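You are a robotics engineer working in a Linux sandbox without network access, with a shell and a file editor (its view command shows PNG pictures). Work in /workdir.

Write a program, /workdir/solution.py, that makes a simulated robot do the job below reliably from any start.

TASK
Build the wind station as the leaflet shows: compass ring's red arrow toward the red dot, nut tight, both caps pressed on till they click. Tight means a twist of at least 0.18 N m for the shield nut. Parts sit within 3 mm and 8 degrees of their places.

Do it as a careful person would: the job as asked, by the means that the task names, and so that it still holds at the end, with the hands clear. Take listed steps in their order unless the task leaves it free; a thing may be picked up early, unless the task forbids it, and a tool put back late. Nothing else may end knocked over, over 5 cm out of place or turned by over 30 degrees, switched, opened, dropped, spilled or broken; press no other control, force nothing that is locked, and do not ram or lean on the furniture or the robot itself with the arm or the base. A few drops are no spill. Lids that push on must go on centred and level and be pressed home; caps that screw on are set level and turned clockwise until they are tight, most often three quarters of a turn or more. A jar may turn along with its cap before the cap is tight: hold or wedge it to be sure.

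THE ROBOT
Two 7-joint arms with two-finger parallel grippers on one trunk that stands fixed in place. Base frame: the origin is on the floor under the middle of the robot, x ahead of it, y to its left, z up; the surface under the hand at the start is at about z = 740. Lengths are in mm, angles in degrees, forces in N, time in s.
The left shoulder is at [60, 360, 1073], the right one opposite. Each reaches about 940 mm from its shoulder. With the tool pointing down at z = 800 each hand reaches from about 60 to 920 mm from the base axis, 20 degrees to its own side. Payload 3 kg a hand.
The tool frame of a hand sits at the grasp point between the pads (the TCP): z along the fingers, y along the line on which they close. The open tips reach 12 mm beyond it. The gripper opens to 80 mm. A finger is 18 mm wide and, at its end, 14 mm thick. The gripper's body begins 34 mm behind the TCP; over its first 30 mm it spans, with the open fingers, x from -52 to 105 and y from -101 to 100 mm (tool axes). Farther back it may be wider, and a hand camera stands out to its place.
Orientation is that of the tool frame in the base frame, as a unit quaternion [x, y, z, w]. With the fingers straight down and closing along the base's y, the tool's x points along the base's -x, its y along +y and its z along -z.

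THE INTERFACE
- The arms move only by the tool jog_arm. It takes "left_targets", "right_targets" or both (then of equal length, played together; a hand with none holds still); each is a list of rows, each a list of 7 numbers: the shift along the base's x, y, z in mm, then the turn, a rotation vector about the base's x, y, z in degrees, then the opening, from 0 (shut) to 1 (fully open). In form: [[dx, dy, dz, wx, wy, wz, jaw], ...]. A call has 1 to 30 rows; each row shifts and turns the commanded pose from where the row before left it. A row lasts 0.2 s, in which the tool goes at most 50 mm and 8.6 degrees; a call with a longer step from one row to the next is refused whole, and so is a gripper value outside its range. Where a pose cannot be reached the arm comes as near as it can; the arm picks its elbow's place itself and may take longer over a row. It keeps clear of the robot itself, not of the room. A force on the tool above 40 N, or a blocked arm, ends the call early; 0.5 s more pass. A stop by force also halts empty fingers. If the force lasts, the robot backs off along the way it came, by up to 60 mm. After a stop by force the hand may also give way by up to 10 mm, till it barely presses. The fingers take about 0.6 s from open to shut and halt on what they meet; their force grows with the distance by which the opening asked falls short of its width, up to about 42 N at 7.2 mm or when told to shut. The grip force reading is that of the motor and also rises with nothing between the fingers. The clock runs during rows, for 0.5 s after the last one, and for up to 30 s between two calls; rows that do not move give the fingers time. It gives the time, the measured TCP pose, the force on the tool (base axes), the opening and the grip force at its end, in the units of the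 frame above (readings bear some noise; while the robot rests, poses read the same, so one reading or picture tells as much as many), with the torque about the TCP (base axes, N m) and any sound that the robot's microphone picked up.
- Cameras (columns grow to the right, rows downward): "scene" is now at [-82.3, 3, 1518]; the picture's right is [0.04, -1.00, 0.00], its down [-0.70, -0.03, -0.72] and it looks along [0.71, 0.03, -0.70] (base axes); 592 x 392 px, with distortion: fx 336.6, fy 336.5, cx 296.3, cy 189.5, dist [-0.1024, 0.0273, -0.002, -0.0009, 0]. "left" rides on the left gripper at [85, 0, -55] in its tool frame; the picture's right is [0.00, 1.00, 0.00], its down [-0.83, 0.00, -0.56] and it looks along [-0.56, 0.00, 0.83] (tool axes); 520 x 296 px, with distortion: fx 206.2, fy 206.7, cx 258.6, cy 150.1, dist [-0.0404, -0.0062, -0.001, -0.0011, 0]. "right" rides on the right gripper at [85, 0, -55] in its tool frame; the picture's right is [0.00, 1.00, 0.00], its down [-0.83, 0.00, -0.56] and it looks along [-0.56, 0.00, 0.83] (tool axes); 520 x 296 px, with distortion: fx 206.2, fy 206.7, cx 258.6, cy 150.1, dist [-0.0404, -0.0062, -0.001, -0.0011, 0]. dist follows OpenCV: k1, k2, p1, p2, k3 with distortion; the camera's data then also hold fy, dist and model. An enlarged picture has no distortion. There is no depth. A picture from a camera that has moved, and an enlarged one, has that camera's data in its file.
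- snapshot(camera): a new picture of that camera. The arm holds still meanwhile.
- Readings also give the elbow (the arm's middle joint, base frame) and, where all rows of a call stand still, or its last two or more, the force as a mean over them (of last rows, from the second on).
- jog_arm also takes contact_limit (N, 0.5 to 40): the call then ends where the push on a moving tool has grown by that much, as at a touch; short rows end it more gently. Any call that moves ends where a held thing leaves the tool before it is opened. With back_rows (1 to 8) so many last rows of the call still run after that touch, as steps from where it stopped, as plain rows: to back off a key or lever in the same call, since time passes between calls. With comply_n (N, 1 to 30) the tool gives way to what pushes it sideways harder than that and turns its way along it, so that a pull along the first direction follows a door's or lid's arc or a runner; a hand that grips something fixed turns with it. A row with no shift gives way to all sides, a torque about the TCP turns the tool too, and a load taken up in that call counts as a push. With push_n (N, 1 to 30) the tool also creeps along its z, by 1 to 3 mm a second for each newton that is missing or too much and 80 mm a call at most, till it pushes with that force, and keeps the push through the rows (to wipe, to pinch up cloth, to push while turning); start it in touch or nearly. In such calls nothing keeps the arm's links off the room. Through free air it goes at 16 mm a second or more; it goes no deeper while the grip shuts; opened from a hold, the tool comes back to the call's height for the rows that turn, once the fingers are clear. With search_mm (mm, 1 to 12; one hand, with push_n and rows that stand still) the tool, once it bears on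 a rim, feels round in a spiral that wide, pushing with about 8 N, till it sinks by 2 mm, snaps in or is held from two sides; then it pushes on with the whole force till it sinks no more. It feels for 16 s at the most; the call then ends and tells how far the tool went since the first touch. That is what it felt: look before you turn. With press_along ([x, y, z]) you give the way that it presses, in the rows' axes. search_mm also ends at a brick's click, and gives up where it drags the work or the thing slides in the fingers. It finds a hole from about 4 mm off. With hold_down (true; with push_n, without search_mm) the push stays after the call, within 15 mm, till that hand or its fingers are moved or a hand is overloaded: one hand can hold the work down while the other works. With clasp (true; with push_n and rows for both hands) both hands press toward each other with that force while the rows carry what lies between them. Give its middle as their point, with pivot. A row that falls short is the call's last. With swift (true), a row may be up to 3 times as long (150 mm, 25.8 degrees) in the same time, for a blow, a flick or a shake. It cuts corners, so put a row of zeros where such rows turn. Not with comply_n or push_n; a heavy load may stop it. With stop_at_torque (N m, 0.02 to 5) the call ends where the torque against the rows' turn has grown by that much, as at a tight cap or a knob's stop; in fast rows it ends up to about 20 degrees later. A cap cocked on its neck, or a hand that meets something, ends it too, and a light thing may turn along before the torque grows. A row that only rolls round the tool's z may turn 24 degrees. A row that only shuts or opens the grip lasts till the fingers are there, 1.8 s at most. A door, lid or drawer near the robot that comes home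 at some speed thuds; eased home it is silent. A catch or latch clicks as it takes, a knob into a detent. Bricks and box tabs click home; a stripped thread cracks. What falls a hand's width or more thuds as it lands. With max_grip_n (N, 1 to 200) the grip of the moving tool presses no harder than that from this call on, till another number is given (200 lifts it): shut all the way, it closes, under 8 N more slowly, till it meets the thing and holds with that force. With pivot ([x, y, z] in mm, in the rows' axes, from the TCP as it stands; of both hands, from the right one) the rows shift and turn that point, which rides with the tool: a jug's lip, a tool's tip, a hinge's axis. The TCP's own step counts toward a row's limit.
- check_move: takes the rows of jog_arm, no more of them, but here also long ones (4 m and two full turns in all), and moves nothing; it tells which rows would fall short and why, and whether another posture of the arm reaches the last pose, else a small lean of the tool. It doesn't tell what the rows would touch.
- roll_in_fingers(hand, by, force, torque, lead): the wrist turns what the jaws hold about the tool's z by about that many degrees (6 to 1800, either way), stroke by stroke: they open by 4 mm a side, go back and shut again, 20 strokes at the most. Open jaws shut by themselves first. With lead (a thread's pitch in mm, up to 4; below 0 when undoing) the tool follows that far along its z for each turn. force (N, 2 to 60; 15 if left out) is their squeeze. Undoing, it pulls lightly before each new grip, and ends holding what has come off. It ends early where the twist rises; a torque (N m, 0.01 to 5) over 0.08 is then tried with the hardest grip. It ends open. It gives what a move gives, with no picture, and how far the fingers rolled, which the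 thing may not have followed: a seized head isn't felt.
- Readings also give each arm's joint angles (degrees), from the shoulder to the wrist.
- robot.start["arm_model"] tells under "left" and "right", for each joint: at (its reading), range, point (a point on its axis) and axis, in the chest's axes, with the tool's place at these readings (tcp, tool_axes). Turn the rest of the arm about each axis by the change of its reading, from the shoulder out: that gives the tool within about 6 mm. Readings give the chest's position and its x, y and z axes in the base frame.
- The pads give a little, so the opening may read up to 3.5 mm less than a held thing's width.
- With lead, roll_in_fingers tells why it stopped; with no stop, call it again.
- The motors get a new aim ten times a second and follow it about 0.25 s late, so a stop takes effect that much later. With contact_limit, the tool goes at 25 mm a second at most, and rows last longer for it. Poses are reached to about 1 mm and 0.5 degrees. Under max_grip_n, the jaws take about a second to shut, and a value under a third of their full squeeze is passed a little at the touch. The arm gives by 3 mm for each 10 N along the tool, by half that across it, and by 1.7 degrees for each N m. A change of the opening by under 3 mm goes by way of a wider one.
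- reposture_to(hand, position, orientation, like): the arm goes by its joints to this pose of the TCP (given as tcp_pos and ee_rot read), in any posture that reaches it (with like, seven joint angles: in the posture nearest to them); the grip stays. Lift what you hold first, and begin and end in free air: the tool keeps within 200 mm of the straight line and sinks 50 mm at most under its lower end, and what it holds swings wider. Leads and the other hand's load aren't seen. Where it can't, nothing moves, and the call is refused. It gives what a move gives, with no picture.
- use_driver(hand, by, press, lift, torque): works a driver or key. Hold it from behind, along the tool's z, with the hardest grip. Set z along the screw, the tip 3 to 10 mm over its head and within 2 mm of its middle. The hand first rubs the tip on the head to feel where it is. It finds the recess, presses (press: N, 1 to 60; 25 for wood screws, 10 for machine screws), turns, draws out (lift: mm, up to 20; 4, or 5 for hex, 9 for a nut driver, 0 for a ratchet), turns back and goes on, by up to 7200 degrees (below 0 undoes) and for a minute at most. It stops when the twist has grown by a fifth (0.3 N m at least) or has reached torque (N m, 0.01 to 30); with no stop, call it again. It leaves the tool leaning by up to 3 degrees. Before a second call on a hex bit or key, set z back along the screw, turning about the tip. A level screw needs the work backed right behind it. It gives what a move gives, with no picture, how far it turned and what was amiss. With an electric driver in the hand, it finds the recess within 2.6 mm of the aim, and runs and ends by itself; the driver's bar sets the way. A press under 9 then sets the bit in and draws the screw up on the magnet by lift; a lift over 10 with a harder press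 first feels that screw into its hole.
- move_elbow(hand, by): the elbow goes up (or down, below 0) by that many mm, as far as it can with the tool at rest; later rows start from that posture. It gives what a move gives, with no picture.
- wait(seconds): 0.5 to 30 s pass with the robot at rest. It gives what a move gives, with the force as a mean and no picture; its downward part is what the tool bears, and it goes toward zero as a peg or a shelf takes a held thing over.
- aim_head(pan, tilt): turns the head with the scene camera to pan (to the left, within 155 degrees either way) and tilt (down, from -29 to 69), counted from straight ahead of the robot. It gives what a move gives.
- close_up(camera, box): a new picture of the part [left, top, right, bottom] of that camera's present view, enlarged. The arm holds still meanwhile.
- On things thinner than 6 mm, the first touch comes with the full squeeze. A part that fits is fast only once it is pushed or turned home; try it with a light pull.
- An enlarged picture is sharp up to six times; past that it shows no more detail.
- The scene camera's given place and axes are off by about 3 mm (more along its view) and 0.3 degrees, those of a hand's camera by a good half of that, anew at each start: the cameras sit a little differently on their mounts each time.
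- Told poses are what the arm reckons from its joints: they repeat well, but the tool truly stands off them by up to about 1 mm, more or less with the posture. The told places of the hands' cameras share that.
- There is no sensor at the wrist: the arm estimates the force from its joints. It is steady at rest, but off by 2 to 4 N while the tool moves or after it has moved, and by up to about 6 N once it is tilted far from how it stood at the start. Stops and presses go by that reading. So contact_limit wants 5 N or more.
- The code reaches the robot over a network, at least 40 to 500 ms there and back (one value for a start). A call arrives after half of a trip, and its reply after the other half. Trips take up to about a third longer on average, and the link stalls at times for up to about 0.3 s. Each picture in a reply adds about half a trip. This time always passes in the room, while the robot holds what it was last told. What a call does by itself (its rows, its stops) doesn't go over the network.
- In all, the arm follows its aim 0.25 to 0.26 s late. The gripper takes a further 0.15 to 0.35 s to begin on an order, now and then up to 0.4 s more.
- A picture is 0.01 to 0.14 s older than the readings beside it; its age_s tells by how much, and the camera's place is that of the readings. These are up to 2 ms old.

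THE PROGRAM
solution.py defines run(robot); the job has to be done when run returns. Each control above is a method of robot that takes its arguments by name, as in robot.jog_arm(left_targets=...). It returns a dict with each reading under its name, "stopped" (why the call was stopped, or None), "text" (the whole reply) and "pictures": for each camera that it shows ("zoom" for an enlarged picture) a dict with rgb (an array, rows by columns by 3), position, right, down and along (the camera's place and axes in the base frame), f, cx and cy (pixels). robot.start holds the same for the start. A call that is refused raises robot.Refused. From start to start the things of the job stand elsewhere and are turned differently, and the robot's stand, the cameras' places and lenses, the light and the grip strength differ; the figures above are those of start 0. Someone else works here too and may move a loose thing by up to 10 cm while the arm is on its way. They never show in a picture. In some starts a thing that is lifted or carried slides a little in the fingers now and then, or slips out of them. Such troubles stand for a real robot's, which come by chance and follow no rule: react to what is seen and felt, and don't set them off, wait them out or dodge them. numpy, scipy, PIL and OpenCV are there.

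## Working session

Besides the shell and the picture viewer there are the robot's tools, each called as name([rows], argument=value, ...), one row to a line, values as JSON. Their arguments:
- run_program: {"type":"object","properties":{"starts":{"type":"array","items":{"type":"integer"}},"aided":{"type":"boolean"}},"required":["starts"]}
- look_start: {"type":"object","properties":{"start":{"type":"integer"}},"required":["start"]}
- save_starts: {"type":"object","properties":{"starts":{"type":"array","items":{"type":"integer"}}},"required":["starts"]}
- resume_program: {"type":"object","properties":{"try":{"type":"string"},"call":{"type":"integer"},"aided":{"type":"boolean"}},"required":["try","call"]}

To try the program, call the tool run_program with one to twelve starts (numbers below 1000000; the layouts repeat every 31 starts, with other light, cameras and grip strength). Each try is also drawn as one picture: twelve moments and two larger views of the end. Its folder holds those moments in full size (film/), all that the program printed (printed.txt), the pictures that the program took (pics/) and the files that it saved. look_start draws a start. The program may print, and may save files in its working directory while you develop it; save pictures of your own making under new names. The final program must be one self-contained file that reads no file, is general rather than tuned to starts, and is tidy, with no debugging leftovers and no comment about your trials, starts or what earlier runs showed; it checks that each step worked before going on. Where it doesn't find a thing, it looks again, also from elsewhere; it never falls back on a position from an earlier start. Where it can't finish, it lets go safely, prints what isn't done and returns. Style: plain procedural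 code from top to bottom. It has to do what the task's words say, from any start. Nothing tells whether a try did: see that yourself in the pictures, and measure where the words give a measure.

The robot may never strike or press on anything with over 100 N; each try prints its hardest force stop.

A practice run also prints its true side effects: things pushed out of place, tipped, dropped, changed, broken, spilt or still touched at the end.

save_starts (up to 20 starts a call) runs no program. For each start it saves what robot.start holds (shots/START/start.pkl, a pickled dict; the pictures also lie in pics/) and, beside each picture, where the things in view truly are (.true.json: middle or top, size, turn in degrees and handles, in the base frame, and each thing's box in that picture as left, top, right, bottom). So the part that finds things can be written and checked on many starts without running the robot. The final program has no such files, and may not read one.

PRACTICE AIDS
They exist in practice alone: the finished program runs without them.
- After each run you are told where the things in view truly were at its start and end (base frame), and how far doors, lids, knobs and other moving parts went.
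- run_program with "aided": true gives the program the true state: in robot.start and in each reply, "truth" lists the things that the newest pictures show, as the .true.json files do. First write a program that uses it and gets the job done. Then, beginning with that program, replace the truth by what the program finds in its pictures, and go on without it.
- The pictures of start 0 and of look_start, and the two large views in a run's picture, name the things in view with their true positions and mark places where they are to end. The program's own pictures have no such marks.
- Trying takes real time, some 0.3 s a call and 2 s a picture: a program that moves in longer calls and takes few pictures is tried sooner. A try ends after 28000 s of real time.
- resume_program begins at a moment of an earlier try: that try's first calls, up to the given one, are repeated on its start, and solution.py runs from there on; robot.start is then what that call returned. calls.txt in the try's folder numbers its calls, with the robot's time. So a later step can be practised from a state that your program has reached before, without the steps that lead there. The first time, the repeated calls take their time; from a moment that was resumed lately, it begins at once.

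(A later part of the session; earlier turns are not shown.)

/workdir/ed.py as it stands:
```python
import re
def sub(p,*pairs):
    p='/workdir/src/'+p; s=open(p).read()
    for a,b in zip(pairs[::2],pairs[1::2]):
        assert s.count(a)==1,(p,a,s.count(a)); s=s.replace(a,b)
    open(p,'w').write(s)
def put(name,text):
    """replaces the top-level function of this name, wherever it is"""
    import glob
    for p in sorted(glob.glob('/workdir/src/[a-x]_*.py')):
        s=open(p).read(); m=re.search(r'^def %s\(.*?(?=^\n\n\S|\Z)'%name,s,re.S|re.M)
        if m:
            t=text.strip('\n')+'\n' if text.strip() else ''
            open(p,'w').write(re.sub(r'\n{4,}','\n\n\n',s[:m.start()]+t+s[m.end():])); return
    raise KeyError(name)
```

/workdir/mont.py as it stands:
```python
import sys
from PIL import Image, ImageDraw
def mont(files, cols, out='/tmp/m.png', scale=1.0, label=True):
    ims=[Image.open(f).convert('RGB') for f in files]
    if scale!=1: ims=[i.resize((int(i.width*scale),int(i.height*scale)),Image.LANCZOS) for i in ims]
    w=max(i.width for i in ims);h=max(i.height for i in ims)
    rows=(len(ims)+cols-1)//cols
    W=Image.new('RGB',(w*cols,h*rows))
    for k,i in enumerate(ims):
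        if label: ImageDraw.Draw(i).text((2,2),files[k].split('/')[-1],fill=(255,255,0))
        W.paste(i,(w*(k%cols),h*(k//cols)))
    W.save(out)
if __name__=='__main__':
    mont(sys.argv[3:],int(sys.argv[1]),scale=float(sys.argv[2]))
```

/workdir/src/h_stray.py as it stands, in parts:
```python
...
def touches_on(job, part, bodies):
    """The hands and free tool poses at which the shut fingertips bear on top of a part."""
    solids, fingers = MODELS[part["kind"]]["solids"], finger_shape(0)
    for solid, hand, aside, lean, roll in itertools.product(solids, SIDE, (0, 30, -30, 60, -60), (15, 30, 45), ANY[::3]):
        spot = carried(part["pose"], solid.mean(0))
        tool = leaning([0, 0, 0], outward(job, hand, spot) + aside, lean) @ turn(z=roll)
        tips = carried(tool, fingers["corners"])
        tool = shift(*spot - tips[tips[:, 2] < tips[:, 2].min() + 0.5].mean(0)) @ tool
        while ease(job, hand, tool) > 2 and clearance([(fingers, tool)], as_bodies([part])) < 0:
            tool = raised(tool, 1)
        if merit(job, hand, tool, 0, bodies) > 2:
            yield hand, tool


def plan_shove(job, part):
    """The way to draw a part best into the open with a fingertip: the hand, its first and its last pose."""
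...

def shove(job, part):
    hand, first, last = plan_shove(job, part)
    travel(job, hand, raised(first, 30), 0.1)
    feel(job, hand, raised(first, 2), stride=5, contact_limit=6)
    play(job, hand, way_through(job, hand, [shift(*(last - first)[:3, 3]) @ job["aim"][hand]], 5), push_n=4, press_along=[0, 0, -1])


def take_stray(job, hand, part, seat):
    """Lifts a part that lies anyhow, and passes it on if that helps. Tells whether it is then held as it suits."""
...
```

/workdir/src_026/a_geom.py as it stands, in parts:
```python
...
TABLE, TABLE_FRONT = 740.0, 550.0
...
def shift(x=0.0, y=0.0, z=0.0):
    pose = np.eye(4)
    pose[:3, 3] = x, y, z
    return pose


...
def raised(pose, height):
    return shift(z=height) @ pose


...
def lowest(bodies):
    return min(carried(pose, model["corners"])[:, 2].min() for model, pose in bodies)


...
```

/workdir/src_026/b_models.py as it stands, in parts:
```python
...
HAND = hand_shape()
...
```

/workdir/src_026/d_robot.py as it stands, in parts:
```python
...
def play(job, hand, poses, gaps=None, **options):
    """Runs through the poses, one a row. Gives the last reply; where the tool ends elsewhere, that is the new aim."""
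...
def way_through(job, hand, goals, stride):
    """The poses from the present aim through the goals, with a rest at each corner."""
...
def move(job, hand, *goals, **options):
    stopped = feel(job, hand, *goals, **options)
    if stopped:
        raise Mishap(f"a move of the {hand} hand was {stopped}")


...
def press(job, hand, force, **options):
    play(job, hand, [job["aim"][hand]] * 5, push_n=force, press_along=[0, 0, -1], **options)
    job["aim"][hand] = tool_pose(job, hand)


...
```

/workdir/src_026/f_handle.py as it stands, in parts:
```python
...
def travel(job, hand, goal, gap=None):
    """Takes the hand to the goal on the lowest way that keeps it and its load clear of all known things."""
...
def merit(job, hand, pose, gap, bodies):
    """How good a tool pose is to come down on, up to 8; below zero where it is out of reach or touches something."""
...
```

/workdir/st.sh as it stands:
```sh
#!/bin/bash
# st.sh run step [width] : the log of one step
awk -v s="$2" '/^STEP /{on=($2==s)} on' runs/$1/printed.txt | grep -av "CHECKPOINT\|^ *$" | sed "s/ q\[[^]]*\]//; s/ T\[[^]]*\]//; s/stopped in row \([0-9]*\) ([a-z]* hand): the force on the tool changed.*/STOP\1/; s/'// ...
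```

```bash
cd /workdir; ./st.sh 027_start126 20 190 | sed -n 1,120p
```

```text
STEP 20 mount [right,tail]
LIFT none
LIFT none
LIFT none
SHOVE right [841.14 -233.90 785.11 | y99.2 p0.0 r135.0] [721.14 -233.90 785.11 | y99.2 p0.0 r135.0]
1068.3 r [839.6,-246.9,843.9] F[-1.2,2.3,1.7] w0.0 g29  
1070.3 r [841.1,-233.4,815.3] F[-1.3,2.6,1.7] w0.0 g29  
1072.3 r [841.8,-233.8,787.1] F[-0.9,2.4,0.9] w0.0 g29 {cl6} 
1078.4 r [721.4,-233.6,780.6] F[0.9,2.4,5.2] w0.0 g28 {push_n: 4,press_along: [0,0,-1]} 
Trouble with the tail: the tail had to be pushed to where a hand can grip it
1079.5 r wai [721.4,-233.5,780.5] F[1.1,2.7,5.0] w0.0 g28 {seconds: 0.5} 
1082.9 r [721.1,-233.7,930.1] F[-1.1,1.6,1.5] w14.1 g0 {max_grip_n: 200} 
1088.7 r [479.7,-499.7,979.9] F[-0.6,2.1,-0.2] w14.1 g0  
1094.7 l [761.9,100.3,910.0] F[1.3,-0.3,2.2] w79.6 g0  
FIT 1 rotor hub 0.76 [831.15 101.27 811.30 | y111.2 p0.0 r0.0] d=[-0.2,-0.2,0.0,0.0,0.0,0.1] none
1102.2 l [479.8,500.2,980.2] F[2.7,-2.4,-1.2] w79.6 g0  
1106.5 r [758.8,-168.8,909.9] F[-0.9,1.6,2.6] w79.8 g0  
FIT 2 vane hub 0.83 [828.28 -169.15 811.30 | y14.3 p0.0 r0.0] d=[-0.1,-0.1,0.0,0.0,0.0,-0.0] none
STOCK 3 2 [(tray,[627.0,-5.0],0.0),(scoop rack,[707.0,265.0],0.0)]
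STOCK 4 1 [(vane rack,[805.0,-338.0],0.0)]
STOCK 5 2 [(pointer,[776.0,-337.0],0.0),(tail,[800.0,-227.0],0.0)]
SPOTS tail [[822.0,-232.0]]
1116.3 r [712.9,-249.9,909.5] F[-1.3,2.1,1.7] w79.8 g0  
1118.3 r [774.2,-128.3,909.8] F[-1.8,3.0,1.9] w79.8 g0  
1120.7 r [810.0,-345.3,909.8] F[-1.3,2.1,2.2] w79.8 g0  
LOCATE tail [822.0,-232.0,754.0] ([818.86 -232.29 754.26 | y-7.7 p13.4 r0.1],13)
FIT 6 tail 0.00 [818.86 -232.29 754.26 | y-7.7 p13.4 r0.1] d=[-3.1,-0.3,0.3,1.0,13.4,-7.7] none
FIT 7 tail 0.00 [818.86 -232.29 754.26 | y-7.7 p13.4 r0.1] d=[-3.1,-0.3,0.3,1.0,13.4,-7.7] none
FIT 8 tail 0.00 [818.86 -232.29 754.26 | y-7.7 p13.4 r0.1] d=[-3.1,-0.3,0.3,1.0,13.4,-7.7] none
LIFT none
LIFT tail right w 12.8 [] lean 47 [815.77 -232.80 760.74 | y4.2 p-46.6 r-179.9]
DRAG [805.48 -337.65 740.00 | y-3.1 p0.0 r0.0] [805.33 -340.46 740.00 | y-3.0 p0.0 r0.0] [700.47 -334.95 740.00 | y-3.0 p0.0 r0.0] 10 34
1130.8 r [764.7,-334.9,853.2] F[0.6,2.0,1.2] w79.8 g0  
FIT 9 vane rack 0.58 [808.02 -340.68 740.00 | y-3.1 p0.0 r0.0] d=[2.5,-3.0,0.0,0.0,0.0,0.0] none
1132.8 r [767.7,-338.5,817.5] F[-0.8,1.9,0.8] w45.8 g0  
1135.2 r [767.2,-338.9,783.1] F[0.0,2.0,2.0] w45.8 g0 {cl9} 
1139.0 r [659.7,-332.5,782.7] F[-0.5,1.8,2.6] w31.9 g5  
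1141.4 r [659.7,-332.4,852.5] F[-0.7,2.3,-1.0] w45.8 g0  
FIT 10 vane rack 0.57 [700.99 -334.77 740.00 | y-3.0 p0.0 r0.0] d=[0.5,0.2,0.0,0.0,0.0,-0.0] none
LIFT tail right w 12.8 [] lean 47 [815.77 -232.80 760.74 | y4.2 p-46.6 r-179.9]
1147.0 r [782.8,-235.3,791.1] F[-2.4,2.5,1.8] w21.9 g0  
FIT 11 tail 0.77 [819.27 -232.39 754.19 | y-7.6 p13.4 r0.3] d=[0.4,-0.1,-0.1,0.2,0.0,0.1] none
PLAN right tail [816.18 -232.93 760.74 | y4.0 p-46.6 r-179.5] w 12.8 grip [-4.42 -0.91 5.67 | y16.4 p-59.6 r174.5]
1150.2 r [815.3,-233.1,761.7] F[-1.4,1.2,1.8] w21.9 g0 {cl9} STOP11
1151.4 r [815.2,-233.1,761.7] F[-1.0,2.3,2.3] w12.3 g37  
1154.6 r [783.8,-234.8,801.7] F[-2.0,1.5,1.9] w12.3 g38 {cl12} 
FIT 12 tail 0.90 [-2.83 0.05 9.94 | y-1.3 p-57.0 r-179.7] d=[-0.2,0.8,1.6,8.1,2.9,-9.6] none
1160.0 r [658.2,-158.8,825.1] F[-0.5,1.6,1.3] w12.3 g37  
1162.4 r [658.2,-158.1,795.5] F[-1.4,1.4,1.3] w12.3 g37 {cl6} 
1164.7 r [658.2,-158.8,818.0] F[-0.2,1.8,-0.1] w22.2 g0  
1166.7 r [657.8,-158.6,842.7] F[-0.1,0.3,-0.3] w79.6 g0  
LAID [ 690. -160.  772.]
1168.3 r [603.8,-187.6,910.7] F[-0.2,0.8,1.8] w79.6 g0  
1170.1 r [628.3,-63.9,910.3] F[-1.9,2.2,2.6] w79.6 g0  
1172.4 r [694.8,-274.1,910.2] F[-0.9,1.4,2.6] w79.6 g0  
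LOCATE tail [690.0,-160.0,772.0] ([634.72 -156.70 754.33 | y-0.9 p13.5 r0.2],13)
FIT 13 tail 0.00 [634.72 -156.70 754.33 | y-0.9 p13.5 r0.2] d=[-55.3,3.3,-17.9,0.3,13.4,-0.9] none
FIT 14 tail 0.00 [634.72 -156.70 754.33 | y-0.9 p13.5 r0.2] d=[-55.3,3.3,-17.9,0.3,13.4,-0.9] none
FIT 15 tail 0.00 [634.72 -156.70 754.33 | y-0.9 p13.5 r0.2] d=[-55.3,3.3,-17.9,0.3,13.4,-0.9] none
LIFT tail right w 12.8 [right] lean 2 [638.41 -156.81 766.62 | y-0.9 p-1.5 r-179.8]
1184.1 r [637.4,-156.1,812.0] F[-0.3,1.1,-0.1] w22.2 g0  
FIT 16 tail 0.87 [634.42 -156.59 754.26 | y-0.9 p13.4 r0.1] d=[-0.3,0.1,-0.1,-0.1,-0.0,0.0] none
PLAN right tail [638.10 -156.68 766.62 | y-0.9 p-1.6 r-179.9] w 12.8 grip [0.72 -0.01 12.87 | y0.0 p-15.0 r180.0]
1187.0 r [638.0,-156.8,766.8] F[-0.8,1.5,1.6] w22.2 g0 {cl9} 
1188.0 r [638.0,-156.8,766.8] F[-0.6,1.3,1.0] w12.2 g37  
1191.2 r [636.6,-156.9,821.3] F[0.9,0.8,-0.4] w12.2 g37 {cl12} 
FIT 17 tail 0.86 [-4.82 -0.15 13.03 | y-0.3 p-16.1 r-179.6] d=[-0.8,0.1,0.9,0.1,-1.0,-0.0] none
1196.6 r [842.0,-198.6,884.4] F[0.2,1.0,0.9] w12.2 g37  
FIT 18 vane hub 0.81 [828.00 -168.88 811.30 | y13.7 p0.0 r0.0] d=[-0.3,0.3,0.0,0.0,0.0,-0.5] none
1198.6 r [854.0,-162.8,869.7] F[-2.4,1.6,1.3] w12.2 g37  
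FIT 19 tail 0.81 [-4.64 -0.06 13.04 | y-0.3 p-15.8 r-179.7] d=[0.2,-0.0,-0.3,0.0,0.3,-0.0] none
FIT 20 tail 0.84 [-4.86 -0.07 13.01 | y-0.3 p-16.0 r-179.6] d=[-0.1,-0.1,-0.3,0.1,0.1,-0.0] none
GOAL [853.66 -162.61 843.01 | y13.5 p-15.8 r179.7]
1200.4 r [854.3,-162.0,859.1] F[-0.2,1.2,0.7] w12.2 g37 {cl9} 
1201.4 r [853.9,-162.7,858.0] F[-1.2,2.0,1.3] w12.2 g37  
1203.6 r [853.3,-162.3,844.4] F[0.8,1.7,3.3] w12.2 g36 {cl8} 
PART [-0.4,0.3,1.4,-0.0,-0.0,-0.3]
1205.6 r [853.3,-162.8,865.5] F[-0.9,2.1,0.4] w22.2 g0  
1207.7 r [853.6,-162.7,890.6] F[-0.7,1.6,1.5] w79.8 g0  
FIT 21 tail 0.78 [852.27 -162.65 827.23 | y14.7 p0.2 r0.4] d=[-0.5,0.2,-4.0,0.3,0.3,1.0] none
SITS tail True [-0.5,0.2,-2.0,0.3,0.3,1.0]
FIT 22 vane hub 0.62 [826.68 -169.53 811.30 | y14.6 p0.0 r0.0] d=[-1.3,-0.6,0.0,0.0,0.0,0.9] none
1210.4 r [853.3,-162.3,929.4] F[-1.7,1.3,1.2] w79.8 g0 {max_grip_n: 200} 
1213.8 r [479.5,-500.2,980.1] F[-1.5,0.8,0.9] w79.8 g0  
1215.0 r wai [479.8,-500.0,979.9] F[-0.7,1.0,1.7] w79.8 g0 {seconds: 0.5} 
TROUBLES [(20,the tail had to be pushed to where a hand can grip it)] step 20
```

```bash
cd /workdir; cat > /tmp/p1.py <<'EOF'
import sys; sys.path.insert(0,'/workdir')
from ed import *
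sub('h_stray.py','''        if merit(job, hand, tool, 0, bodies) > 2:
            yield''','''        if merit(job, hand, tool, 0, bodies) > 2 and lowest([(HAND, tool)]) > TABLE + 8:
            yield''')
put('shove','''
def shove(job, part):
    hand, first, last = plan_shove(job, part)
    travel(job, hand, raised(first, 30), 0.1)
    move(job, hand, raised(first, 3), stride=5, contact_limit=9)
    press(job, hand, 5)
    play(job, hand, way_through(job, hand, [shift(*(last - first)[:3, 3]) @ job["aim"][hand]], 5), push_n=5, press_along=[0, 0, -1])
''')
EOF
python3 /tmp/p1.py; python3 build.py e4.py runs/026_start126/ck_t5.pkl
```

```text
2178 lines
```

resume_program(try="026_start126", call=506, aided=true)

```text
start 126: the program ran to its end; ended at 1543 s after 178 calls; force stops 0; side effects: none; picture: runs/028_start126/film.png
truly, at the start (base frame, mm): spindle bearing middle [622.0, 71.0, 753.0], turned -84.0 degrees; spindle bearing middle [628.0, 21.0, 753.0], turned -84.0 degrees; rotor hub middle [673.0, 156.0, 752.0], turned -75.0 degrees; wind scoop middle [637.0, 278.0, 775.0], turned 105.0 degrees; wind scoop middle [709.0, 298.0, 775.0], turned 105.0 degrees; wind scoop middle [781.0, 318.0, 775.0], turned 105.0 degrees; compass ring middle [638.0, -157.0, 745.0], turned -82.0 degrees; vane hub middle [619.0, -336.0, 752.0], turned -120.0 degrees; vane tail middle [962.0, -385.0, 785.0], turned -93.0 degrees; vane pointer middle [903.0, -370.0, 768.0], turned -93.0 degrees; shield plate middle [725.0, 48.0, 751.0], turned -92.0 degrees; shield plate middle [730.0, -40.0, 751.0], turned -95.0 degrees; shield plate middle [733.0, -175.0, 751.0], turned -85.0 degrees; shield roof middle [807.0, -294.0, 751.0], turned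 -89.0 degrees; spindle cap middle [633.0, -29.0, 758.0], turned -84.0 degrees; spindle cap middle [638.0, -79.0, 758.0], turned -84.0 degrees
truly, at the end (base frame, mm): spindle bearing middle [829.0, -169.0, 809.0], turned -39.0 degrees; rotor hub middle [836.0, 100.0, 825.0], turned -9.0 degrees; wind scoop middle [886.0, 86.0, 836.0], turned -9.0 degrees; wind scoop middle [817.0, 156.0, 836.0], turned 111.0 degrees; wind scoop middle [791.0, 61.0, 836.0], turned -129.0 degrees; compass ring middle [828.0, -169.0, 783.0], turned 89.0 degrees; vane hub middle [829.0, -169.0, 825.0], turned 11.0 degrees; vane tail middle [887.0, -158.0, 844.0], turned 10.0 degrees; vane pointer middle [779.0, -360.0, 768.0], turned -93.0 degrees; shield plate middle [830.0, -34.0, 812.0], turned -107.0 degrees; shield plate middle [830.0, -34.0, 794.0], turned -94.0 degrees; shield plate middle [830.0, -35.0, 776.0], turned -86.0 degrees; shield roof middle [830.0, -34.0, 830.0], turned -75.0 degrees; spindle cap middle [832.0, 101.0, 846.0], turned -69.0 degrees; spindle cap middle [829.0, -169.0, 846.0], turned -64.0 degrees; shield nut middle [830.0, -34.0, 850.0], turned -157.0 degrees














































































































































































































































































































































































































































































































































































































































































































































































































































































































































































































































































































































































































































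






















































































































































































































































































































































































































































































































































































































































































































































































































































































































































































































































































 TROUBLES [(20, 'the tail had to be pushed to where a hand can grip it'), (20, 'the tail had to be pushed to where a hand can grip it'), (20, 'the tail had to be pushed to where a hand can grip it'), (20, 'the fingers do not get round the tail')] step 20
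```

```bash
cd /workdir; ./st.sh 028_start126 20 190 | grep -v "^FIT\|^STOCK" | sed -n 1,32p
```

```text
STEP 20 mount [right,tail]
LIFT none
LIFT none
LIFT none
SHOVE right [844.78 -236.56 784.14 | y93.9 p-30.0 r144.7] [724.78 -236.56 784.14 | y93.9 p-30.0 r144.7]
1067.6 r [841.2,-256.7,849.3] F[-1.0,2.8,3.0] w0.0 g27  
1070.2 r [844.9,-236.3,813.8] F[0.1,2.7,3.0] w0.0 g27  
1072.2 r [845.1,-236.2,786.5] F[-0.3,1.9,1.8] w0.0 g27 {cl9} 
1073.8 r [844.9,-236.1,784.9] F[-1.1,2.8,5.0] w0.0 g28 {push_n: 5,press_along: [0,0,-1]} 
1079.9 r [724.9,-236.6,771.2] F[-0.5,2.1,3.8] w0.0 g27 {push_n: 5,press_along: [0,0,-1]} 
Trouble with the tail: the tail had to be pushed to where a hand can grip it
1081.0 r wai [724.8,-236.5,770.9] F[-1.1,2.6,3.4] w0.0 g27 {seconds: 0.5} 
1084.6 r [724.7,-236.3,929.8] F[-0.7,1.5,1.8] w14.1 g0 {max_grip_n: 200} 
1090.8 r [479.8,-499.9,980.2] F[-0.6,1.5,0.5] w14.1 g0  
1096.8 l [761.4,101.0,910.2] F[1.1,-1.0,2.1] w79.6 g0  
1104.4 l [480.2,499.8,980.6] F[1.5,-0.1,1.3] w79.6 g0  
1108.8 r [758.4,-168.3,909.4] F[-1.1,2.0,1.2] w79.8 g0  
SPOTS tail [[826.0,-232.0]]
1116.6 r [717.8,-250.3,909.4] F[-0.4,2.4,1.3] w79.8 g0  
1118.5 r [778.7,-128.0,909.6] F[-2.3,2.2,1.5] w79.8 g0  
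1120.7 r [814.9,-345.5,910.0] F[-1.3,1.3,1.7] w79.8 g0  
LOCATE tail [826.0,-232.0,754.0] ([823.99 -231.76 754.27 | y-11.7 p13.4 r0.1],13)
LIFT none
LIFT none
LIFT none
SHOVE right [832.66 -236.59 782.67 | y-121.4 p20.7 r-157.8] [712.66 -236.59 782.67 | y-121.4 p20.7 r-157.8]
1152.8 r [832.8,-235.8,812.0] F[-2.1,3.0,0.6] w0.0 g29  
1154.8 r [832.6,-236.0,785.7] F[-2.3,2.4,1.4] w0.0 g29 {cl9} 
1156.4 r [832.4,-235.8,784.0] F[-2.5,2.2,5.5] w0.0 g29 {push_n: 5,press_along: [0,0,-1]} 
1162.5 r [712.9,-236.3,763.4] F[-1.1,1.9,1.6] w0.0 g29 {push_n: 5,press_along: [0,0,-1]} 
Trouble with the tail: the tail had to be pushed to where a hand can grip it
1163.6 r wai [713.0,-236.3,763.4] F[-1.0,2.0,1.5] w0.0 g29 {seconds: 0.5} 
```

```bash
cd /workdir; ./st.sh 028_start126 20 190 | grep  "^SHOVE\|^LOCATE\|^LIFT t\|^Trouble\|^PLAN\|STOP" | sed -n 1,40p
```

```text
SHOVE right [844.78 -236.56 784.14 | y93.9 p-30.0 r144.7] [724.78 -236.56 784.14 | y93.9 p-30.0 r144.7]
Trouble with the tail: the tail had to be pushed to where a hand can grip it
LOCATE tail [826.0,-232.0,754.0] ([823.99 -231.76 754.27 | y-11.7 p13.4 r0.1],13)
SHOVE right [832.66 -236.59 782.67 | y-121.4 p20.7 r-157.8] [712.66 -236.59 782.67 | y-121.4 p20.7 r-157.8]
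Trouble with the tail: the tail had to be pushed to where a hand can grip it
LOCATE tail [820.0,-230.0,754.0] ([817.48 -229.77 754.33 | y-16.7 p13.4 r0.0],13)
SHOVE right [829.10 -228.36 781.77 | y99.7 p0.0 r165.0] [709.10 -228.36 781.77 | y99.7 p0.0 r165.0]
Trouble with the tail: the tail had to be pushed to where a hand can grip it
LOCATE tail [832.0,-268.0,754.0] ([816.32 -247.37 747.27 | y-15.7 p4.3 r90.6],91)
LIFT tail right w 8.0 [] lean 4 [820.00 -236.01 756.38 | y-105.7 p0.6 r175.7]
PLAN right tail [819.44 -235.97 756.38 | y-105.5 p0.7 r175.1] w 8.0 grip [-0.28 9.66 -12.04 | y90.0 p-90.0 r0.0]
LOCATE tail [690.0,-160.0,749.0] ([673.60 -191.22 747.07 | y89.4 p4.6 r89.9],90)
LIFT tail left w 8.0 [] lean 15 [660.04 -191.14 755.83 | y-179.3 p15.1 r179.8]
PLAN left tail [658.65 -189.98 755.83 | y-179.3 p16.0 r-179.3] w 8.0 grip [-0.82 9.31 -13.53 | y-90.0 p75.0 r-5.0]
PLAN right tail [678.41 -16.72 985.68 | y-75.3 p87.8 r162.7] w 12.8 grip [-3.00 0.00 16.18 | y0.0 p-32.0 r180.0]
1382.6 r [693.3,-40.0,987.0] F[1.5,-0.3,1.6] w26.8 g0 {cl9} STOP7
Trouble with the tail: the fingers do not get round the tail
LOCATE tail [658.0,106.0,754.0] ([662.35 151.50 746.93 | y-54.0 p3.7 r90.7],91)
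LIFT tail left w 8.0 [] lean 14 [673.24 159.44 755.90 | y36.9 p14.3 r179.8]
PLAN left tail [674.21 160.13 755.90 | y37.0 p15.0 r-179.3] w 8.0 grip [-0.65 9.27 -13.59 | y-90.0 p75.0 r-4.0]
PLAN right tail [686.40 -14.89 997.79 | y-19.8 p77.4 r-147.7] w 12.8 grip [-1.02 -0.00 15.99 | y0.0 p-21.0 r180.0]
1517.1 r [852.5,-162.4,863.1] F[0.7,1.4,1.5] w12.0 g38 {cl8} STOP6
```

```bash
cd /workdir; grep -n "HANDOVER" runs/028_start126/printed.txt; awk '/HANDOVER/{c++} c==1' runs/028_start126/printed.txt | sed -n 1,18p | cut -c1-260;  echo; awk '/HANDOVER/{c++} c==2' runs/028_start126/printed.txt | sed -n 1,16p | cut -c1-260
```

```text
129:HANDOVER tail left [-4.35 6.80 14.50 | y69.0 p17.0 r-55.1]
176:HANDOVER tail left [-15.05 -0.84 15.16 | y88.5 p-2.4 r-76.7]
HANDOVER tail left [-4.35 6.80 14.50 | y69.0 p17.0 r-55.1]
 1370.9 l jog [646.1, -189.5, 1000.3] F[1.2, -1.5, 0.7] T[0.01, -0.06, -0.04] w6.8 g37 q[54, 47, -15, 63, 0, 59, 46]  
 1374.3 l jog [677.0, 14.7, 1006.1] F[3.4, -1.7, 2.0] T[0.2, 0.01, -0.25] w6.8 g37 q[-4, 50, 24, 77, 63, 88, -37]  
 1378.2 r jog [711.1, -72.0, 999.9] F[1.5, 0.8, 1.9] T[0.05, 0.02, 0.09] w80.0 g0 q[-6, 56, 21, 68, 61, 95, -129]  
   FIT 32 tail 0.53 [0.03 7.22 79.91 | y12.4 p-34.9 r171.9] d=[6.5, 7.3, -0.5, -6.6, -3.3, 8.0] none
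 1379.9 r jog [702.2, -54.3, 986.9] F[1.7, -0.7, 1.4] T[0.07, 0.11, -0.04] w80.0 g0 q[-4, 63, 22, 58, 59, 102, -118]  
PLAN right tail [678.41 -16.72 985.68 | y-75.3 p87.8 r162.7] w 12.8 grip [-3.00 0.00 16.18 | y0.0 p-32.0 r180.0]
 1382.6 r jog [693.3, -40.0, 987.0] F[1.5, -0.3, 1.6] T[0.24, 0.15, -0.02] w26.8 g0 q[-3, 61, 22, 62, 60, 100, -119] {'contact_limit': 9} stopped in row 7 (right hand): the force on the tool changed by as much as 
Trouble with the tail: the fingers do not get round the tail
 1383.7 r wai [693.4, -40.1, 986.9] F[1.3, 0.2, 1.6] T[0.24, 0.16, -0.01] w26.8 g0 q[-3, 61, 22, 62, 60, 100, -119] {'seconds': 0.5} 
CHECKPOINT t4 clock 1383.7
 1386.1 r jog [729.7, -99.3, 989.3] F[1.3, 1.7, 0.1] T[0.41, 0.11, 0.15] w40.7 g0 q[-5, 72, 22, 42, 58, 109, -113] {'max_grip_n': 200} 
 1389.8 r jog [479.8, -500.0, 980.4] F[-0.5, 1.2, 0.4] T[-0.26, -0.11, -0.02] w40.7 g0 q[-17, -10, -1, 145, 0, 46, -129]  
 1394.5 l jog [667.8, 155.4, 799.8] F[0.6, -3.3, -0.9] T[0.33, -0.1, 0.03] w6.8 g37 q[22, 37, -3, 110, -13, 28, -114]  
 1396.9 l jog [669.0, 156.8, 772.6] F[1.5, -1.7, 3.8] T[0.0, -0.11, 0.11] w6.8 g37 q[22, 41, -3, 109, -14, 25, -114] {'contact_limit': 6} 
 1398.9 l jog [667.7, 155.6, 792.5] F[2.1, -2.4, -1.4] T[0.26, 0.07, -0.07] w16.9 g0 q[22, 38, -3, 110, -14, 27, -114]  
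 1400.7 l jog [668.1, 155.9, 816.9] F[1.3, -3.2, 1.1] T[0.32, 0.05, -0.02] w80.0 g0 q[22, 35, -2, 111, -14, 29, -114]  
LAID [690. 120. 755.]

HANDOVER tail left [-15.05 -0.84 15.16 | y88.5 p-2.4 r-76.7]
 1475.5 l jog [684.1, 167.3, 999.7] F[1.9, -2.4, -0.4] T[0.2, 0.22, 0.2] w6.8 g37 q[25, 29, -14, 88, 18, 76, -137]  
 1479.6 l jog [674.2, 16.4, 1002.4] F[2.6, -1.8, 1.6] T[0.1, 0.12, -0.02] w6.8 g37 q[13, 56, -2, 60, 69, 108, -26]  
 1485.2 r jog [722.7, -127.0, 1009.7] F[0.4, 0.0, 1.2] T[0.33, -0.08, 0.09] w79.6 g0 q[163, -90, -95, 34, -8, 110, -104]  
        >> right hand out of reach, approached as far as the arm can: row 14 (row 14: joint 1 at its end (1 is at the shoulder); short by 31.0 mm and 0.0 degrees)
   FIT 43 tail 0.79 [-9.68 -41.25 126.51 | y0.0 p-21.1 r-179.4] d=[-0.9, -0.9, 1.8, 0.5, -0.6, -0.1] none
 1487.0 r jog [713.8, -50.9, 1006.0] F[1.9, 0.0, 0.3] T[0.17, 0.07, 0.09] w79.6 g0 q[164, -90, -94, 44, -8, 98, -101]  
PLAN right tail [686.40 -14.89 997.79 | y-19.8 p77.4 r-147.7] w 12.8 grip [-1.02 -0.00 15.99 | y0.0 p-21.0 r180.0]
 1490.7 r jog [686.9, -14.8, 997.8] F[1.3, -0.5, 1.3] T[0.15, -0.02, -0.07] w27.2 g0 q[159, -89, -96, 58, -6, 89, -102] {'contact_limit': 9} 
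 1491.9 r jog [687.0, -14.8, 997.8] F[1.9, 0.4, 0.6] T[0.09, 0.02, 0.08] w12.0 g37 q[159, -89, -96, 58, -6, 89, -102]  
 1495.9 l jog [713.3, 157.1, 1014.9] F[2.4, -2.3, 0.5] T[-0.05, 0.18, 0.0] w16.9 g0 q[1, 65, -2, 42, 66, 122, -22]  
 1499.7 l jog [480.6, 499.4, 980.3] F[1.7, -2.7, -0.1] T[0.23, 0.08, 0.07] w16.9 g0 q[6, -11, -24, 145, -7, 46, -124]  
 1503.0 r jog [480.2, -500.3, 980.1] F[-1.7, 0.5, 1.3] T[-0.06, -0.12, -0.01] w12.0 g37 q[62, -47, -76, 141, -52, 65, -90]  
 1506.0 r rep [479.8, -499.8, 979.8] F[-0.3, -0.3, -0.2] T[0.0, -0.04, -0.06] w12.0 g37 q[-16, -10, -2, 145, 0, 45, -128] {'hand': 'right', 'position': [480.0, -500.0, 980.0], 'like': [0, 10, 0, 125, 0, 50, -120], 'orientation': [0.8191520442889919, -0.5735764
 1508.4 r jog [619.7, -300.0, 999.7] F[-2.3, 1.4, 0.8] T[-0.1, -0.29, 0.08] w12.0 g37 q[-4, 3, 12, 129, -19, 39, -118]  
   FIT 44 tail 0.79 [-5.32 -0.10 17.98 | y0.2 p-17.4 r-179.8] d=[-0.7, -0.4, 2.6, 0.1, 3.6, 0.4] none
```

```bash
cd /workdir; python3 mont.py 2 1 runs/028_start126/f031.jpg runs/028_start126/f032.jpg runs/028_start126/f042.jpg runs/028_start126/f043.jpg
```

```text
(no output)
```

View /tmp/m.png

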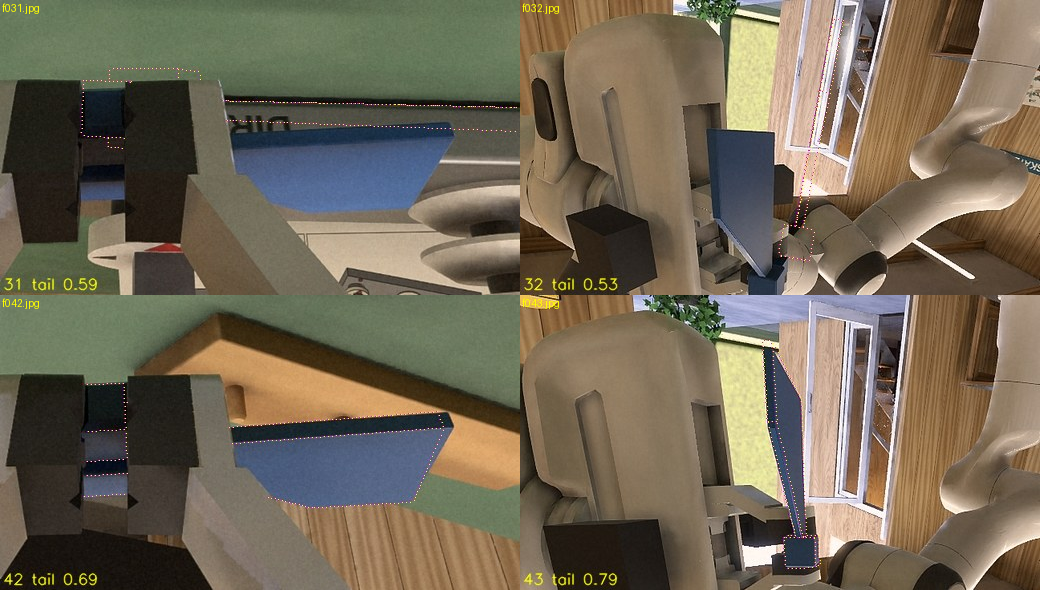

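```bash
cd /workdir; cat src/c_fit.py src/e_survey.py
```

```text
# ---------------------------------------------------------------- fitting models to pictures

def camera_pose(picture):
    pose = np.eye(4)
    axes = np.c_[picture["right"], picture["down"], picture["along"]]
    pose[:3, :3] = Rotation.from_matrix(axes).as_matrix()
    pose[:3, 3] = picture["position"]
    return pose


def as_view(picture, pose, screens=()):
    """A close-up with its camera's pose and the (model, pose) pairs that may stand in front of things."""
    rgb = np.asarray(picture["rgb"], np.float32)
    tone = np.log(cv2.GaussianBlur(rgb, (0, 0), 0.9) + 60) * 100
    grain = np.median(length(tone[2::3, ::3] - tone[:-2:3, ::3])) / 2
    return {"rgb": rgb, "tone": tone, "faint": 0.7 + 1.5 * grain, "pose": pose, "f": picture["f"],
            "centre": np.array([picture["cx"], picture["cy"]]), "screens": list(screens)}


def project(view, points):
    local = carried(inverse(view["pose"]), points)
    return view["centre"] + view["f"] * local[..., :2] / np.maximum(local[..., 2:], 1.0)


def on_level(view, pixel, z):
    ray = view["pose"][:3, :3] @ np.r_[(np.asarray(pixel) - view["centre"]) / view["f"], 1.0]
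    return view["pose"][:3, 3] + ray * (z - view["pose"][2, 3]) / ray[2]


def in_frame(view, pixels, margin=3):
    size = np.array(view["rgb"].shape[1::-1])
    return ((pixels >= margin) & (pixels <= size - 1 - margin)).all(-1)


def hidden(eye, points, bodies):
    """Which points lie behind one of the bodies, seen from the eye."""
    behind = np.zeros(len(points), bool)
    for model, pose in bodies:
        back = inverse(pose)
        start = carried(back, points)
        rays = carried(back, eye) - start
        far = length(rays)
        rays /= far[:, None]
        for planes in model["planes"]:
            height = start @ planes[:, :3].T + planes[:, 3] + 0.04
            rate = rays @ planes[:, :3].T
            cross = -height / np.where(np.abs(rate) < 1e-9, 1e-9, rate)
            enter = np.where(rate <= -1e-9, cross, 0).max(1, initial=0)
            leave = np.where(rate > -1e-9, cross, np.inf).min(1)
            behind |= enter < np.minimum(leave, far)
    return behind


def visible_edges(model, pose, view, spacing=4.0):
    """Evenly spaced points on the edges that the view should show, and a second point a little farther along each."""
    eye = view["pose"][:3, 3]
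    corners = carried(pose, model["corners"])
    rays = carried(inverse(pose), eye) - model["corners"][model["edges"][:, 0]]
    facing = np.einsum("esk,ek->es", model["sides"], rays) >= 0
    start, end = corners[model["edges"][np.where(model["sharp"], facing.any(1), facing[:, 0] != facing[:, 1])].T]
    spans = np.minimum(length(project(view, end) - project(view, start)), 3000)
    ends = np.cumsum(spans)
    along = np.arange(spacing / 2, ends[-1], spacing)
    index = np.searchsorted(ends, along)
    lines = (end - start)[index]
    points = end[index] - lines * ((ends[index] - along) / spans[index])[:, None]
    keep = np.flatnonzero(in_frame(view, project(view, points)))
    keep = keep[~hidden(eye, points[keep], [(model, pose)] + view["screens"])]
    return np.stack([points, points + 0.001 * lines])[:, keep]


def outline(view, edges):
    """The edge points, their pixels and the edges' normals in the picture."""
    pixels, farther = project(view, edges)
    tangent = farther - pixels
    return edges[0], pixels, np.c_[-tangent[:, 1], tangent[:, 0]] / (length(tangent)[:, None] + 1e-12)


def nearest_edges(view, pixels, normals, reach):
    """For each pixel, the way along its normal to the likeliest edge, and how clear that edge is (0 to 1)."""
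    steps = np.arange(-np.ceil(reach) - 2, np.ceil(reach) + 3)
    spots = pixels[:, None] + steps[:, None] * normals[:, None]
    tangents = (normals @ [[0, -1], [1, 0]])[:, None]
    profile = np.mean([cv2.remap(view["tone"], (spots + k * tangents).astype(np.float32), None, cv2.INTER_LINEAR,
                                 borderMode=cv2.BORDER_REPLICATE) for k in (-3, -1.5, 0, 1.5, 3)], axis=0)
    slope = length(profile[:, 2:] - profile[:, :-2]) / 2
    before, here, after = slope[:, :-2], slope[:, 1:-1], slope[:, 2:]
    clear = here ** 2 / (here ** 2 + view["faint"] ** 2) * ((here >= before) & (here > after))
    best = (clear * here ** 0.25 * np.exp(-(steps[2:-2] / reach) ** 2)).argmax(1)
    peak = np.arange(len(best)), best
    fine = 0.5 * (after[peak] - before[peak]) / np.maximum(2 * here[peak] - before[peak] - after[peak], 1e-6)
    return steps[2:-2][best] + np.clip(fine, -0.5, 0.5), clear[peak]


def pixels_per_mm(view, point):
    return view["f"] / carried(inverse(view["pose"]), point)[2]


def refine(model, pose, views, spread, reach=1.5):
    """Draws the model's edges onto those of the views. Gives the pose and the share of edges that were found.

    spread tells how far the pose may be off: three shifts and three turns in base axes, 0 for what is known.
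    """
    guess, free = pose, np.flatnonzero(spread)
    prior = 1 / np.asarray(spread, float)[free]
    support = 0.0
    for window in (reach, reach, 0.6 * reach, 0.35 * reach, 0.3, 0.25, 0.25):
        rows, errors, found = [np.diag(prior)], [step_between(pose, guess)[free] * prior], [np.zeros(10)]
        for view in views:
            points, pixels, normals = outline(view, visible_edges(model, pose, view))
            if len(points) == 0:
                continue
            scale = pixels_per_mm(view, points.mean(0))
            span = max(window * scale, 2.0)
            way, clear = nearest_edges(view, pixels, normals, span)
            slopes = np.stack([((project(view, points + 0.01 * axis) - pixels) * normals).sum(1) / 0.01
                               for axis in np.eye(3)], 1)
            slopes = np.c_[slopes, np.radians(np.cross(points - pose[:3, 3], slopes))]
            weight = 0.5 * clear / (1 + (2 * way / span) ** 2)
            rows.append(slopes[:, free] * weight[:, None])
            errors.append(way * weight)
            found.append(clear * (np.abs(way) < max(1.0, 0.2 * scale)))
        step = np.zeros(6)
        step[free] = np.linalg.lstsq(np.vstack(rows), np.concatenate(errors), rcond=None)[0]
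        pose, support = nudged(pose, step), np.concatenate(found).mean()
    return pose, support


def widened(image, pixels):
    size = 2 * int(round(pixels)) + 1
    return cv2.dilate(image, cv2.getStructuringElement(cv2.MORPH_ELLIPSE, (size, size)))


def edge_maps(view, slack, weight=1):
    """How clear an edge of each of eight directions lies within slack pixels of each pixel; with a border of zeros."""
    tone = cv2.GaussianBlur(view["tone"], (0, 0), 0.8)
    right, down = cv2.Sobel(tone, -1, 1, 0) / 8, cv2.Sobel(tone, -1, 0, 1) / 8
    xx, yy, xy = (right * right).sum(2), (down * down).sum(2), (right * down).sum(2)
    layers = [weight * np.maximum((xx - yy) * np.cos(double) + 2 * xy * np.sin(double), 0)
              / (xx + yy + 2 * view["faint"] ** 2) for double in np.arange(8) * np.pi / 4]
    return np.stack([np.pad(cv2.GaussianBlur(widened(np.float32(layer), slack), (0, 0), max(slack / 2, 0.5)), 1)
                     for layer in layers])


def edge_scores(view, maps, edges, offsets):
    """For each of the offsets, the share of the shifted edge points that lie on a like edge of the maps."""
    points, _, normals = outline(view, edges)
    direction = np.round(np.arctan2(normals[:, 1], normals[:, 0]) * 8 / np.pi).astype(np.int32) % 8
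    back, (_, high, wide) = inverse(view["pose"]), maps.shape
    lens = np.array([[view["f"], 0, view["centre"][0] + 1.5], [0, view["f"], view["centre"][1] + 1.5], [0, 0, 1]])
    places, shifts = np.float32(lens @ carried(back, points).T), np.float32(lens @ back[:3, :3] @ offsets.T)
    x, y, z = places[:, :, None] + shifts[:, None]
    column, row = np.int32(x / z).clip(0, wide - 1), np.int32(y / z).clip(0, high - 1)
    return maps.take((direction[:, None] * high + row) * wide + column).sum(0) / (len(points) + 10)


def lattice(pitch, *spans):
    """Offsets on a grid that reaches both ways along each of the span vectors."""
    rows = [np.linspace(-span, span, 2 * int(np.ceil(length(span) / pitch - 1e-6)) + 1) for span in spans]
    return np.array([sum(steps) for steps in itertools.product(*rows)])


def search(model, poses, view, span, spread, axes=(0, 1), tries=3):
    """The best fit among the poses, each shifted by up to span along two base axes."""
    scale = pixels_per_mm(view, poses[0][:3, 3])
    pitch = max(span / 12, 1.5 / scale)
    maps, offsets = edge_maps(view, 0.5 * pitch * scale), lattice(pitch, *span * np.eye(3)[list(axes)])
    ranked = []
    for pose in poses:
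        scores = edge_scores(view, maps, visible_edges(model, pose, view, max(3.0, 1.3 * scale)), offsets)
        for _ in range(2):
            best = scores.argmax()
            ranked.append((scores[best], shift(*offsets[best]) @ pose))
            scores[length(offsets - offsets[best]) < 2.5 * pitch] = 0
    ranked.sort(key=lambda entry: -entry[0])
    return max((refine(model, pose, [view], spread, max(1.2 * pitch, 1.0)) for _, pose in ranked[:tries]),
               key=lambda fit: fit[1])

# ---------------------------------------------------------------- finding things with the head camera

# Ranges of log(red / green), log(blue / green) and log(brightness), each relative to the table top.
COLOURS = {
    "white": ((0.04, 0.36), (0.0, 0.3), (0.3, 9)),
    "black": ((-0.04, 0.36), (-0.04, 0.32), (-9, -0.65)),
    "dark": ((0.06, 0.45), (-0.1, 0.45), (-9, 0.1)),
    "steel": ((0.06, 0.45), (-0.1, 0.45), (-9, 9)),
    "blue": ((-9, -0.14), (0.38, 9), (-9, 9)),
    "navy": ((-0.2, 0.3), (0.33, 9), (-0.9, 0.2)),
    "green": ((-9, -0.2), (-9, -0.05), (-0.9, 9)),
    "orange": ((0.66, 9), (-9, -0.12), (-9, 9)),
    "red": ((0.75, 9), (-0.25, 9), (-9, 9)),
    "wood": ((0.31, 0.64), (-0.44, -0.07), (-0.9, 9)),
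    "gold": ((0.2, 0.68), (-9, -0.45), (-9, 9)),
}
# For each kind: its colours and the turn after which it looks the same again (0 for a round thing).
LOOKS = {
    "shield plate": (("white",), 0), "shield roof": (("green",), 0), "shield nut": (("black",), 0),
    "compass ring": (("white",), 360), "bearing": (("navy",), 0), "cap": (("red",), 0),
    "rotor hub": (("black",), 120), "vane hub": (("blue",), 180), "scoop": (("orange",), 360),
    "pointer": (("blue", "gold"), 360), "tail": (("blue",), 360),
    "scoop rack": (("wood",), 180), "vane rack": (("wood",), 180), "tray": (("wood",), 180),
}
KIT = {"shield plate": 3, "shield roof": 1, "shield nut": 1, "compass ring": 1, "bearing": 2, "cap": 2,
       "rotor hub": 1, "vane hub": 1, "scoop": 3, "pointer": 1, "tail": 1}
HUB = {"scoop": "rotor hub", "pointer": "vane hub", "tail": "vane hub"}
HOLDER = {"bearing": "tray", "cap": "tray", "scoop": "scoop rack", "pointer": "vane rack", "tail": "vane rack"}


def balanced(view):
    """The view's colours relative to that of the green table top."""
    rgb = view["rgb"] + 8
    cloth = rgb[rgb[..., 1] > 1.04 * rgb[..., [0, 2]].max(2)]
    return rgb / np.median(cloth if len(cloth) > 5000 else rgb.reshape(-1, 3), axis=0)


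def tinted(view, colours):
    red, green, blue = np.log(cv2.GaussianBlur(colours, (0, 0), 1)).transpose(2, 0, 1)
    return dict(view, tint=np.dstack([red - green, blue - green, (red + green + blue) / 3]))


def joined(tiles, f=1400.0):
    """One view made of several close-ups from the same place."""
    spans = [(np.array([[0, 0], tile["rgb"].shape[1::-1]]) - tile["centre"]) * f / tile["f"] for tile in tiles]
    low, high = np.min(spans, axis=(0, 1)), np.max(spans, axis=(0, 1))
    size = tuple(int(extent) for extent in high - low)
    total, weights = np.zeros(size[::-1] + (3,), np.float32), np.full(size[::-1] + (1,), 1e-6, np.float32)
    for tile in tiles:
        rgb, zoom = balanced(tile), f / tile["f"]
        warp = np.c_[np.eye(2) * zoom, -tile["centre"] * zoom - low]
        weight = np.outer(np.hanning(rgb.shape[0]), np.hanning(rgb.shape[1])).astype(np.float32)
        weight = cv2.warpAffine(weight, warp, size)[..., None]
        total += weight * cv2.warpAffine(rgb, warp, size, flags=cv2.INTER_CUBIC, borderMode=cv2.BORDER_REPLICATE)
        weights += weight
    colours = np.maximum((total + 1e-6) / weights, 0.02)
    return tinted(as_view({"rgb": 90 * colours, "f": f, "cx": -low[0], "cy": -low[1]}, tiles[0]["pose"]), colours)


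def colour_mask(view, colours):
    masks = [((view["tint"] > low) & (view["tint"] < high)).all(2)
             for low, high in (np.transpose(COLOURS[colour]) for colour in colours)]
    return cv2.morphologyEx(np.any(masks, axis=0).astype(np.uint8), cv2.MORPH_CLOSE, np.ones((5, 5), np.uint8))


def silhouette(view, solids, pose):
    """The area that the solids cover in the view, cut to its box, and that box's upper left corner."""
    shapes = [project(view, carried(pose, solid)) for solid in solids]
    corner = np.floor(np.vstack(shapes).min(0)).astype(int)
    area = np.zeros(np.ceil(np.vstack(shapes).max(0) - corner + 1).astype(int)[::-1], np.uint8)
    for pixels in shapes:
        cv2.fillConvexPoly(area, cv2.convexHull((pixels - corner).round().astype(np.int32)), 1)
    return area, corner


def coverage(view, mask, solids, pose):
    """The share of the solids' picture that the mask covers."""
    area, corner = silhouette(view, solids, pose)
    pixels = np.argwhere(area)[:, ::-1] + corner
    column, row = pixels[in_frame(view, pixels, 0)].T
    return mask[row, column].sum() / len(pixels)


def lay_over(view, blob, corner, model, pose):
    """Slides the model over the table till it covers the most of the blob. Gives how alike they are, and the pose."""
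    area, origin = silhouette(view, model["solids"], pose)
    padded = np.pad(blob, [(extent, extent) for extent in area.shape])
    overlaps = cv2.matchTemplate(padded, area, cv2.TM_CCORR)
    shared = overlaps.max()
    way = np.argwhere(overlaps > 0.98 * shared).mean(0)[::-1] + corner - area.shape[::-1] - origin
    middle = carried(pose, model["middle"])
    moved = shift(*on_level(view, project(view, middle) + way, middle[2]) - middle) @ pose
    return shared / (area.sum() + blob.sum() - shared), moved


def sightings(view, kind, rests, taken):
    """The fits of a kind to the free blobs of its colour as (score, pose). rests: the ways that it may lie."""
    model, (colours, period) = MODELS[kind], LOOKS[kind]
    mask = colour_mask(view, colours) & (1 - taken)
    count, labels, boxes, middles = cv2.connectedComponentsWithStats(cv2.dilate(mask, np.ones((11, 11), np.uint8)))
    found = []
    for label in range(1, count):
        left, top, wide, high, _ = boxes[label]
        box = np.s_[top:top + high, left:left + wide]
        blob = mask[box] * (labels[box] == label)
        if blob.sum() < 60 or max(wide, high) > 12 * model["radius"]:
            continue
        for rest in rests:
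            middle = carried(rest, model["middle"])
            place = shift(*on_level(view, middles[label], middle[2])[:2])
            yaws = np.arange(0, max(period if tilt_of(rest) % 180 < 1 else 360, 1), min(350 // model["radius"], 10))
            laid = [lay_over(view, blob, (left, top), model, place @ turn(z=yaw) @ shift(*-middle[:2]) @ rest)
                    for yaw in yaws]
            best = max(alike for alike, _ in laid)
            if best > 0.15:
                poses = [pose for alike, pose in laid if alike > 0.8 * best]
                pose, support = search(model, poses, view, 7, (9, 9, 0, 0, 0, 9 * (len(yaws) > 1)))
                found.append((support * np.sqrt(coverage(view, mask, model["solids"], pose)), pose))
    return found


def find_beam(view):
    """The beam's pose, from its orange post at one end and its red dot at the other."""
    spots = []
    for colour, height, least in (("orange", 42, 500), ("red", 24, 20)):
        _, _, boxes, middles = cv2.connectedComponentsWithStats(colour_mask(view, [colour]))
        spots.append([on_level(view, middle, TABLE + height)[:2]
                      for box, middle in zip(boxes[1:], middles[1:]) if box[4] > least])
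    fits = [(None, 0.0)]
    for post in spots[0]:
        for dot in spots[1]:
            if abs(length(dot - post) - np.hypot(2 * POST_X, 37)) < 10:
                pose = shift(*post, TABLE) @ turn(z=bearing_of(dot - post) + bearing_of([2 * POST_X, 37]))
                fits.append(search(MODELS["beam"], [pose @ shift(POST_X)], view, 8, (9, 9, 0, 0, 0, 3)))
    return max(fits, key=lambda fit: fit[1])


def stored_rest(kind):
    """How a kind lies when it has not been touched."""
    if kind not in HOLDER:
        return shift(z=TABLE)
    return shift(z=TABLE + 10) if HOLDER[kind] == "tray" else shift(z=TABLE + 30.3) @ turn(y=2.7)


def covered(view, bodies):
    """The mask of what the bodies cover in the view."""
    mask = np.zeros(view["rgb"].shape[:2], np.uint8)
    for model, pose in bodies:
        for solid in model["solids"]:
            pixels = project(view, carried(pose, solid)).clip(-9999, 9999)
            cv2.fillConvexPoly(mask, cv2.convexHull(pixels.round().astype(np.int32)), 1)
    return mask


def take_stock(view, wanted, known):
    """The best sightings of the wanted kinds (a list with repeats) that hide neither each other nor known bodies."""
    taken, things, wanted, before = covered(view, known) | 1 - covered(view, [WORKSPACE]), [], list(wanted), -1
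    while len(things) > before:
        before = len(things)
        seen = [(score, kind, pose) for kind in sorted(set(wanted))
                for score, pose in sightings(view, kind, [stored_rest(kind)], taken)]
        for score, kind, pose in sorted(seen, key=lambda entry: -entry[0]):
            if score > 0.2 and kind in wanted and coverage(view, taken, MODELS[kind]["solids"], pose) < 0.5:
                things.append({"kind": kind, "pose": pose, "doubted": False})
                wanted.remove(kind)
                taken |= covered(view, [(MODELS[kind], pose)])
    return things
```

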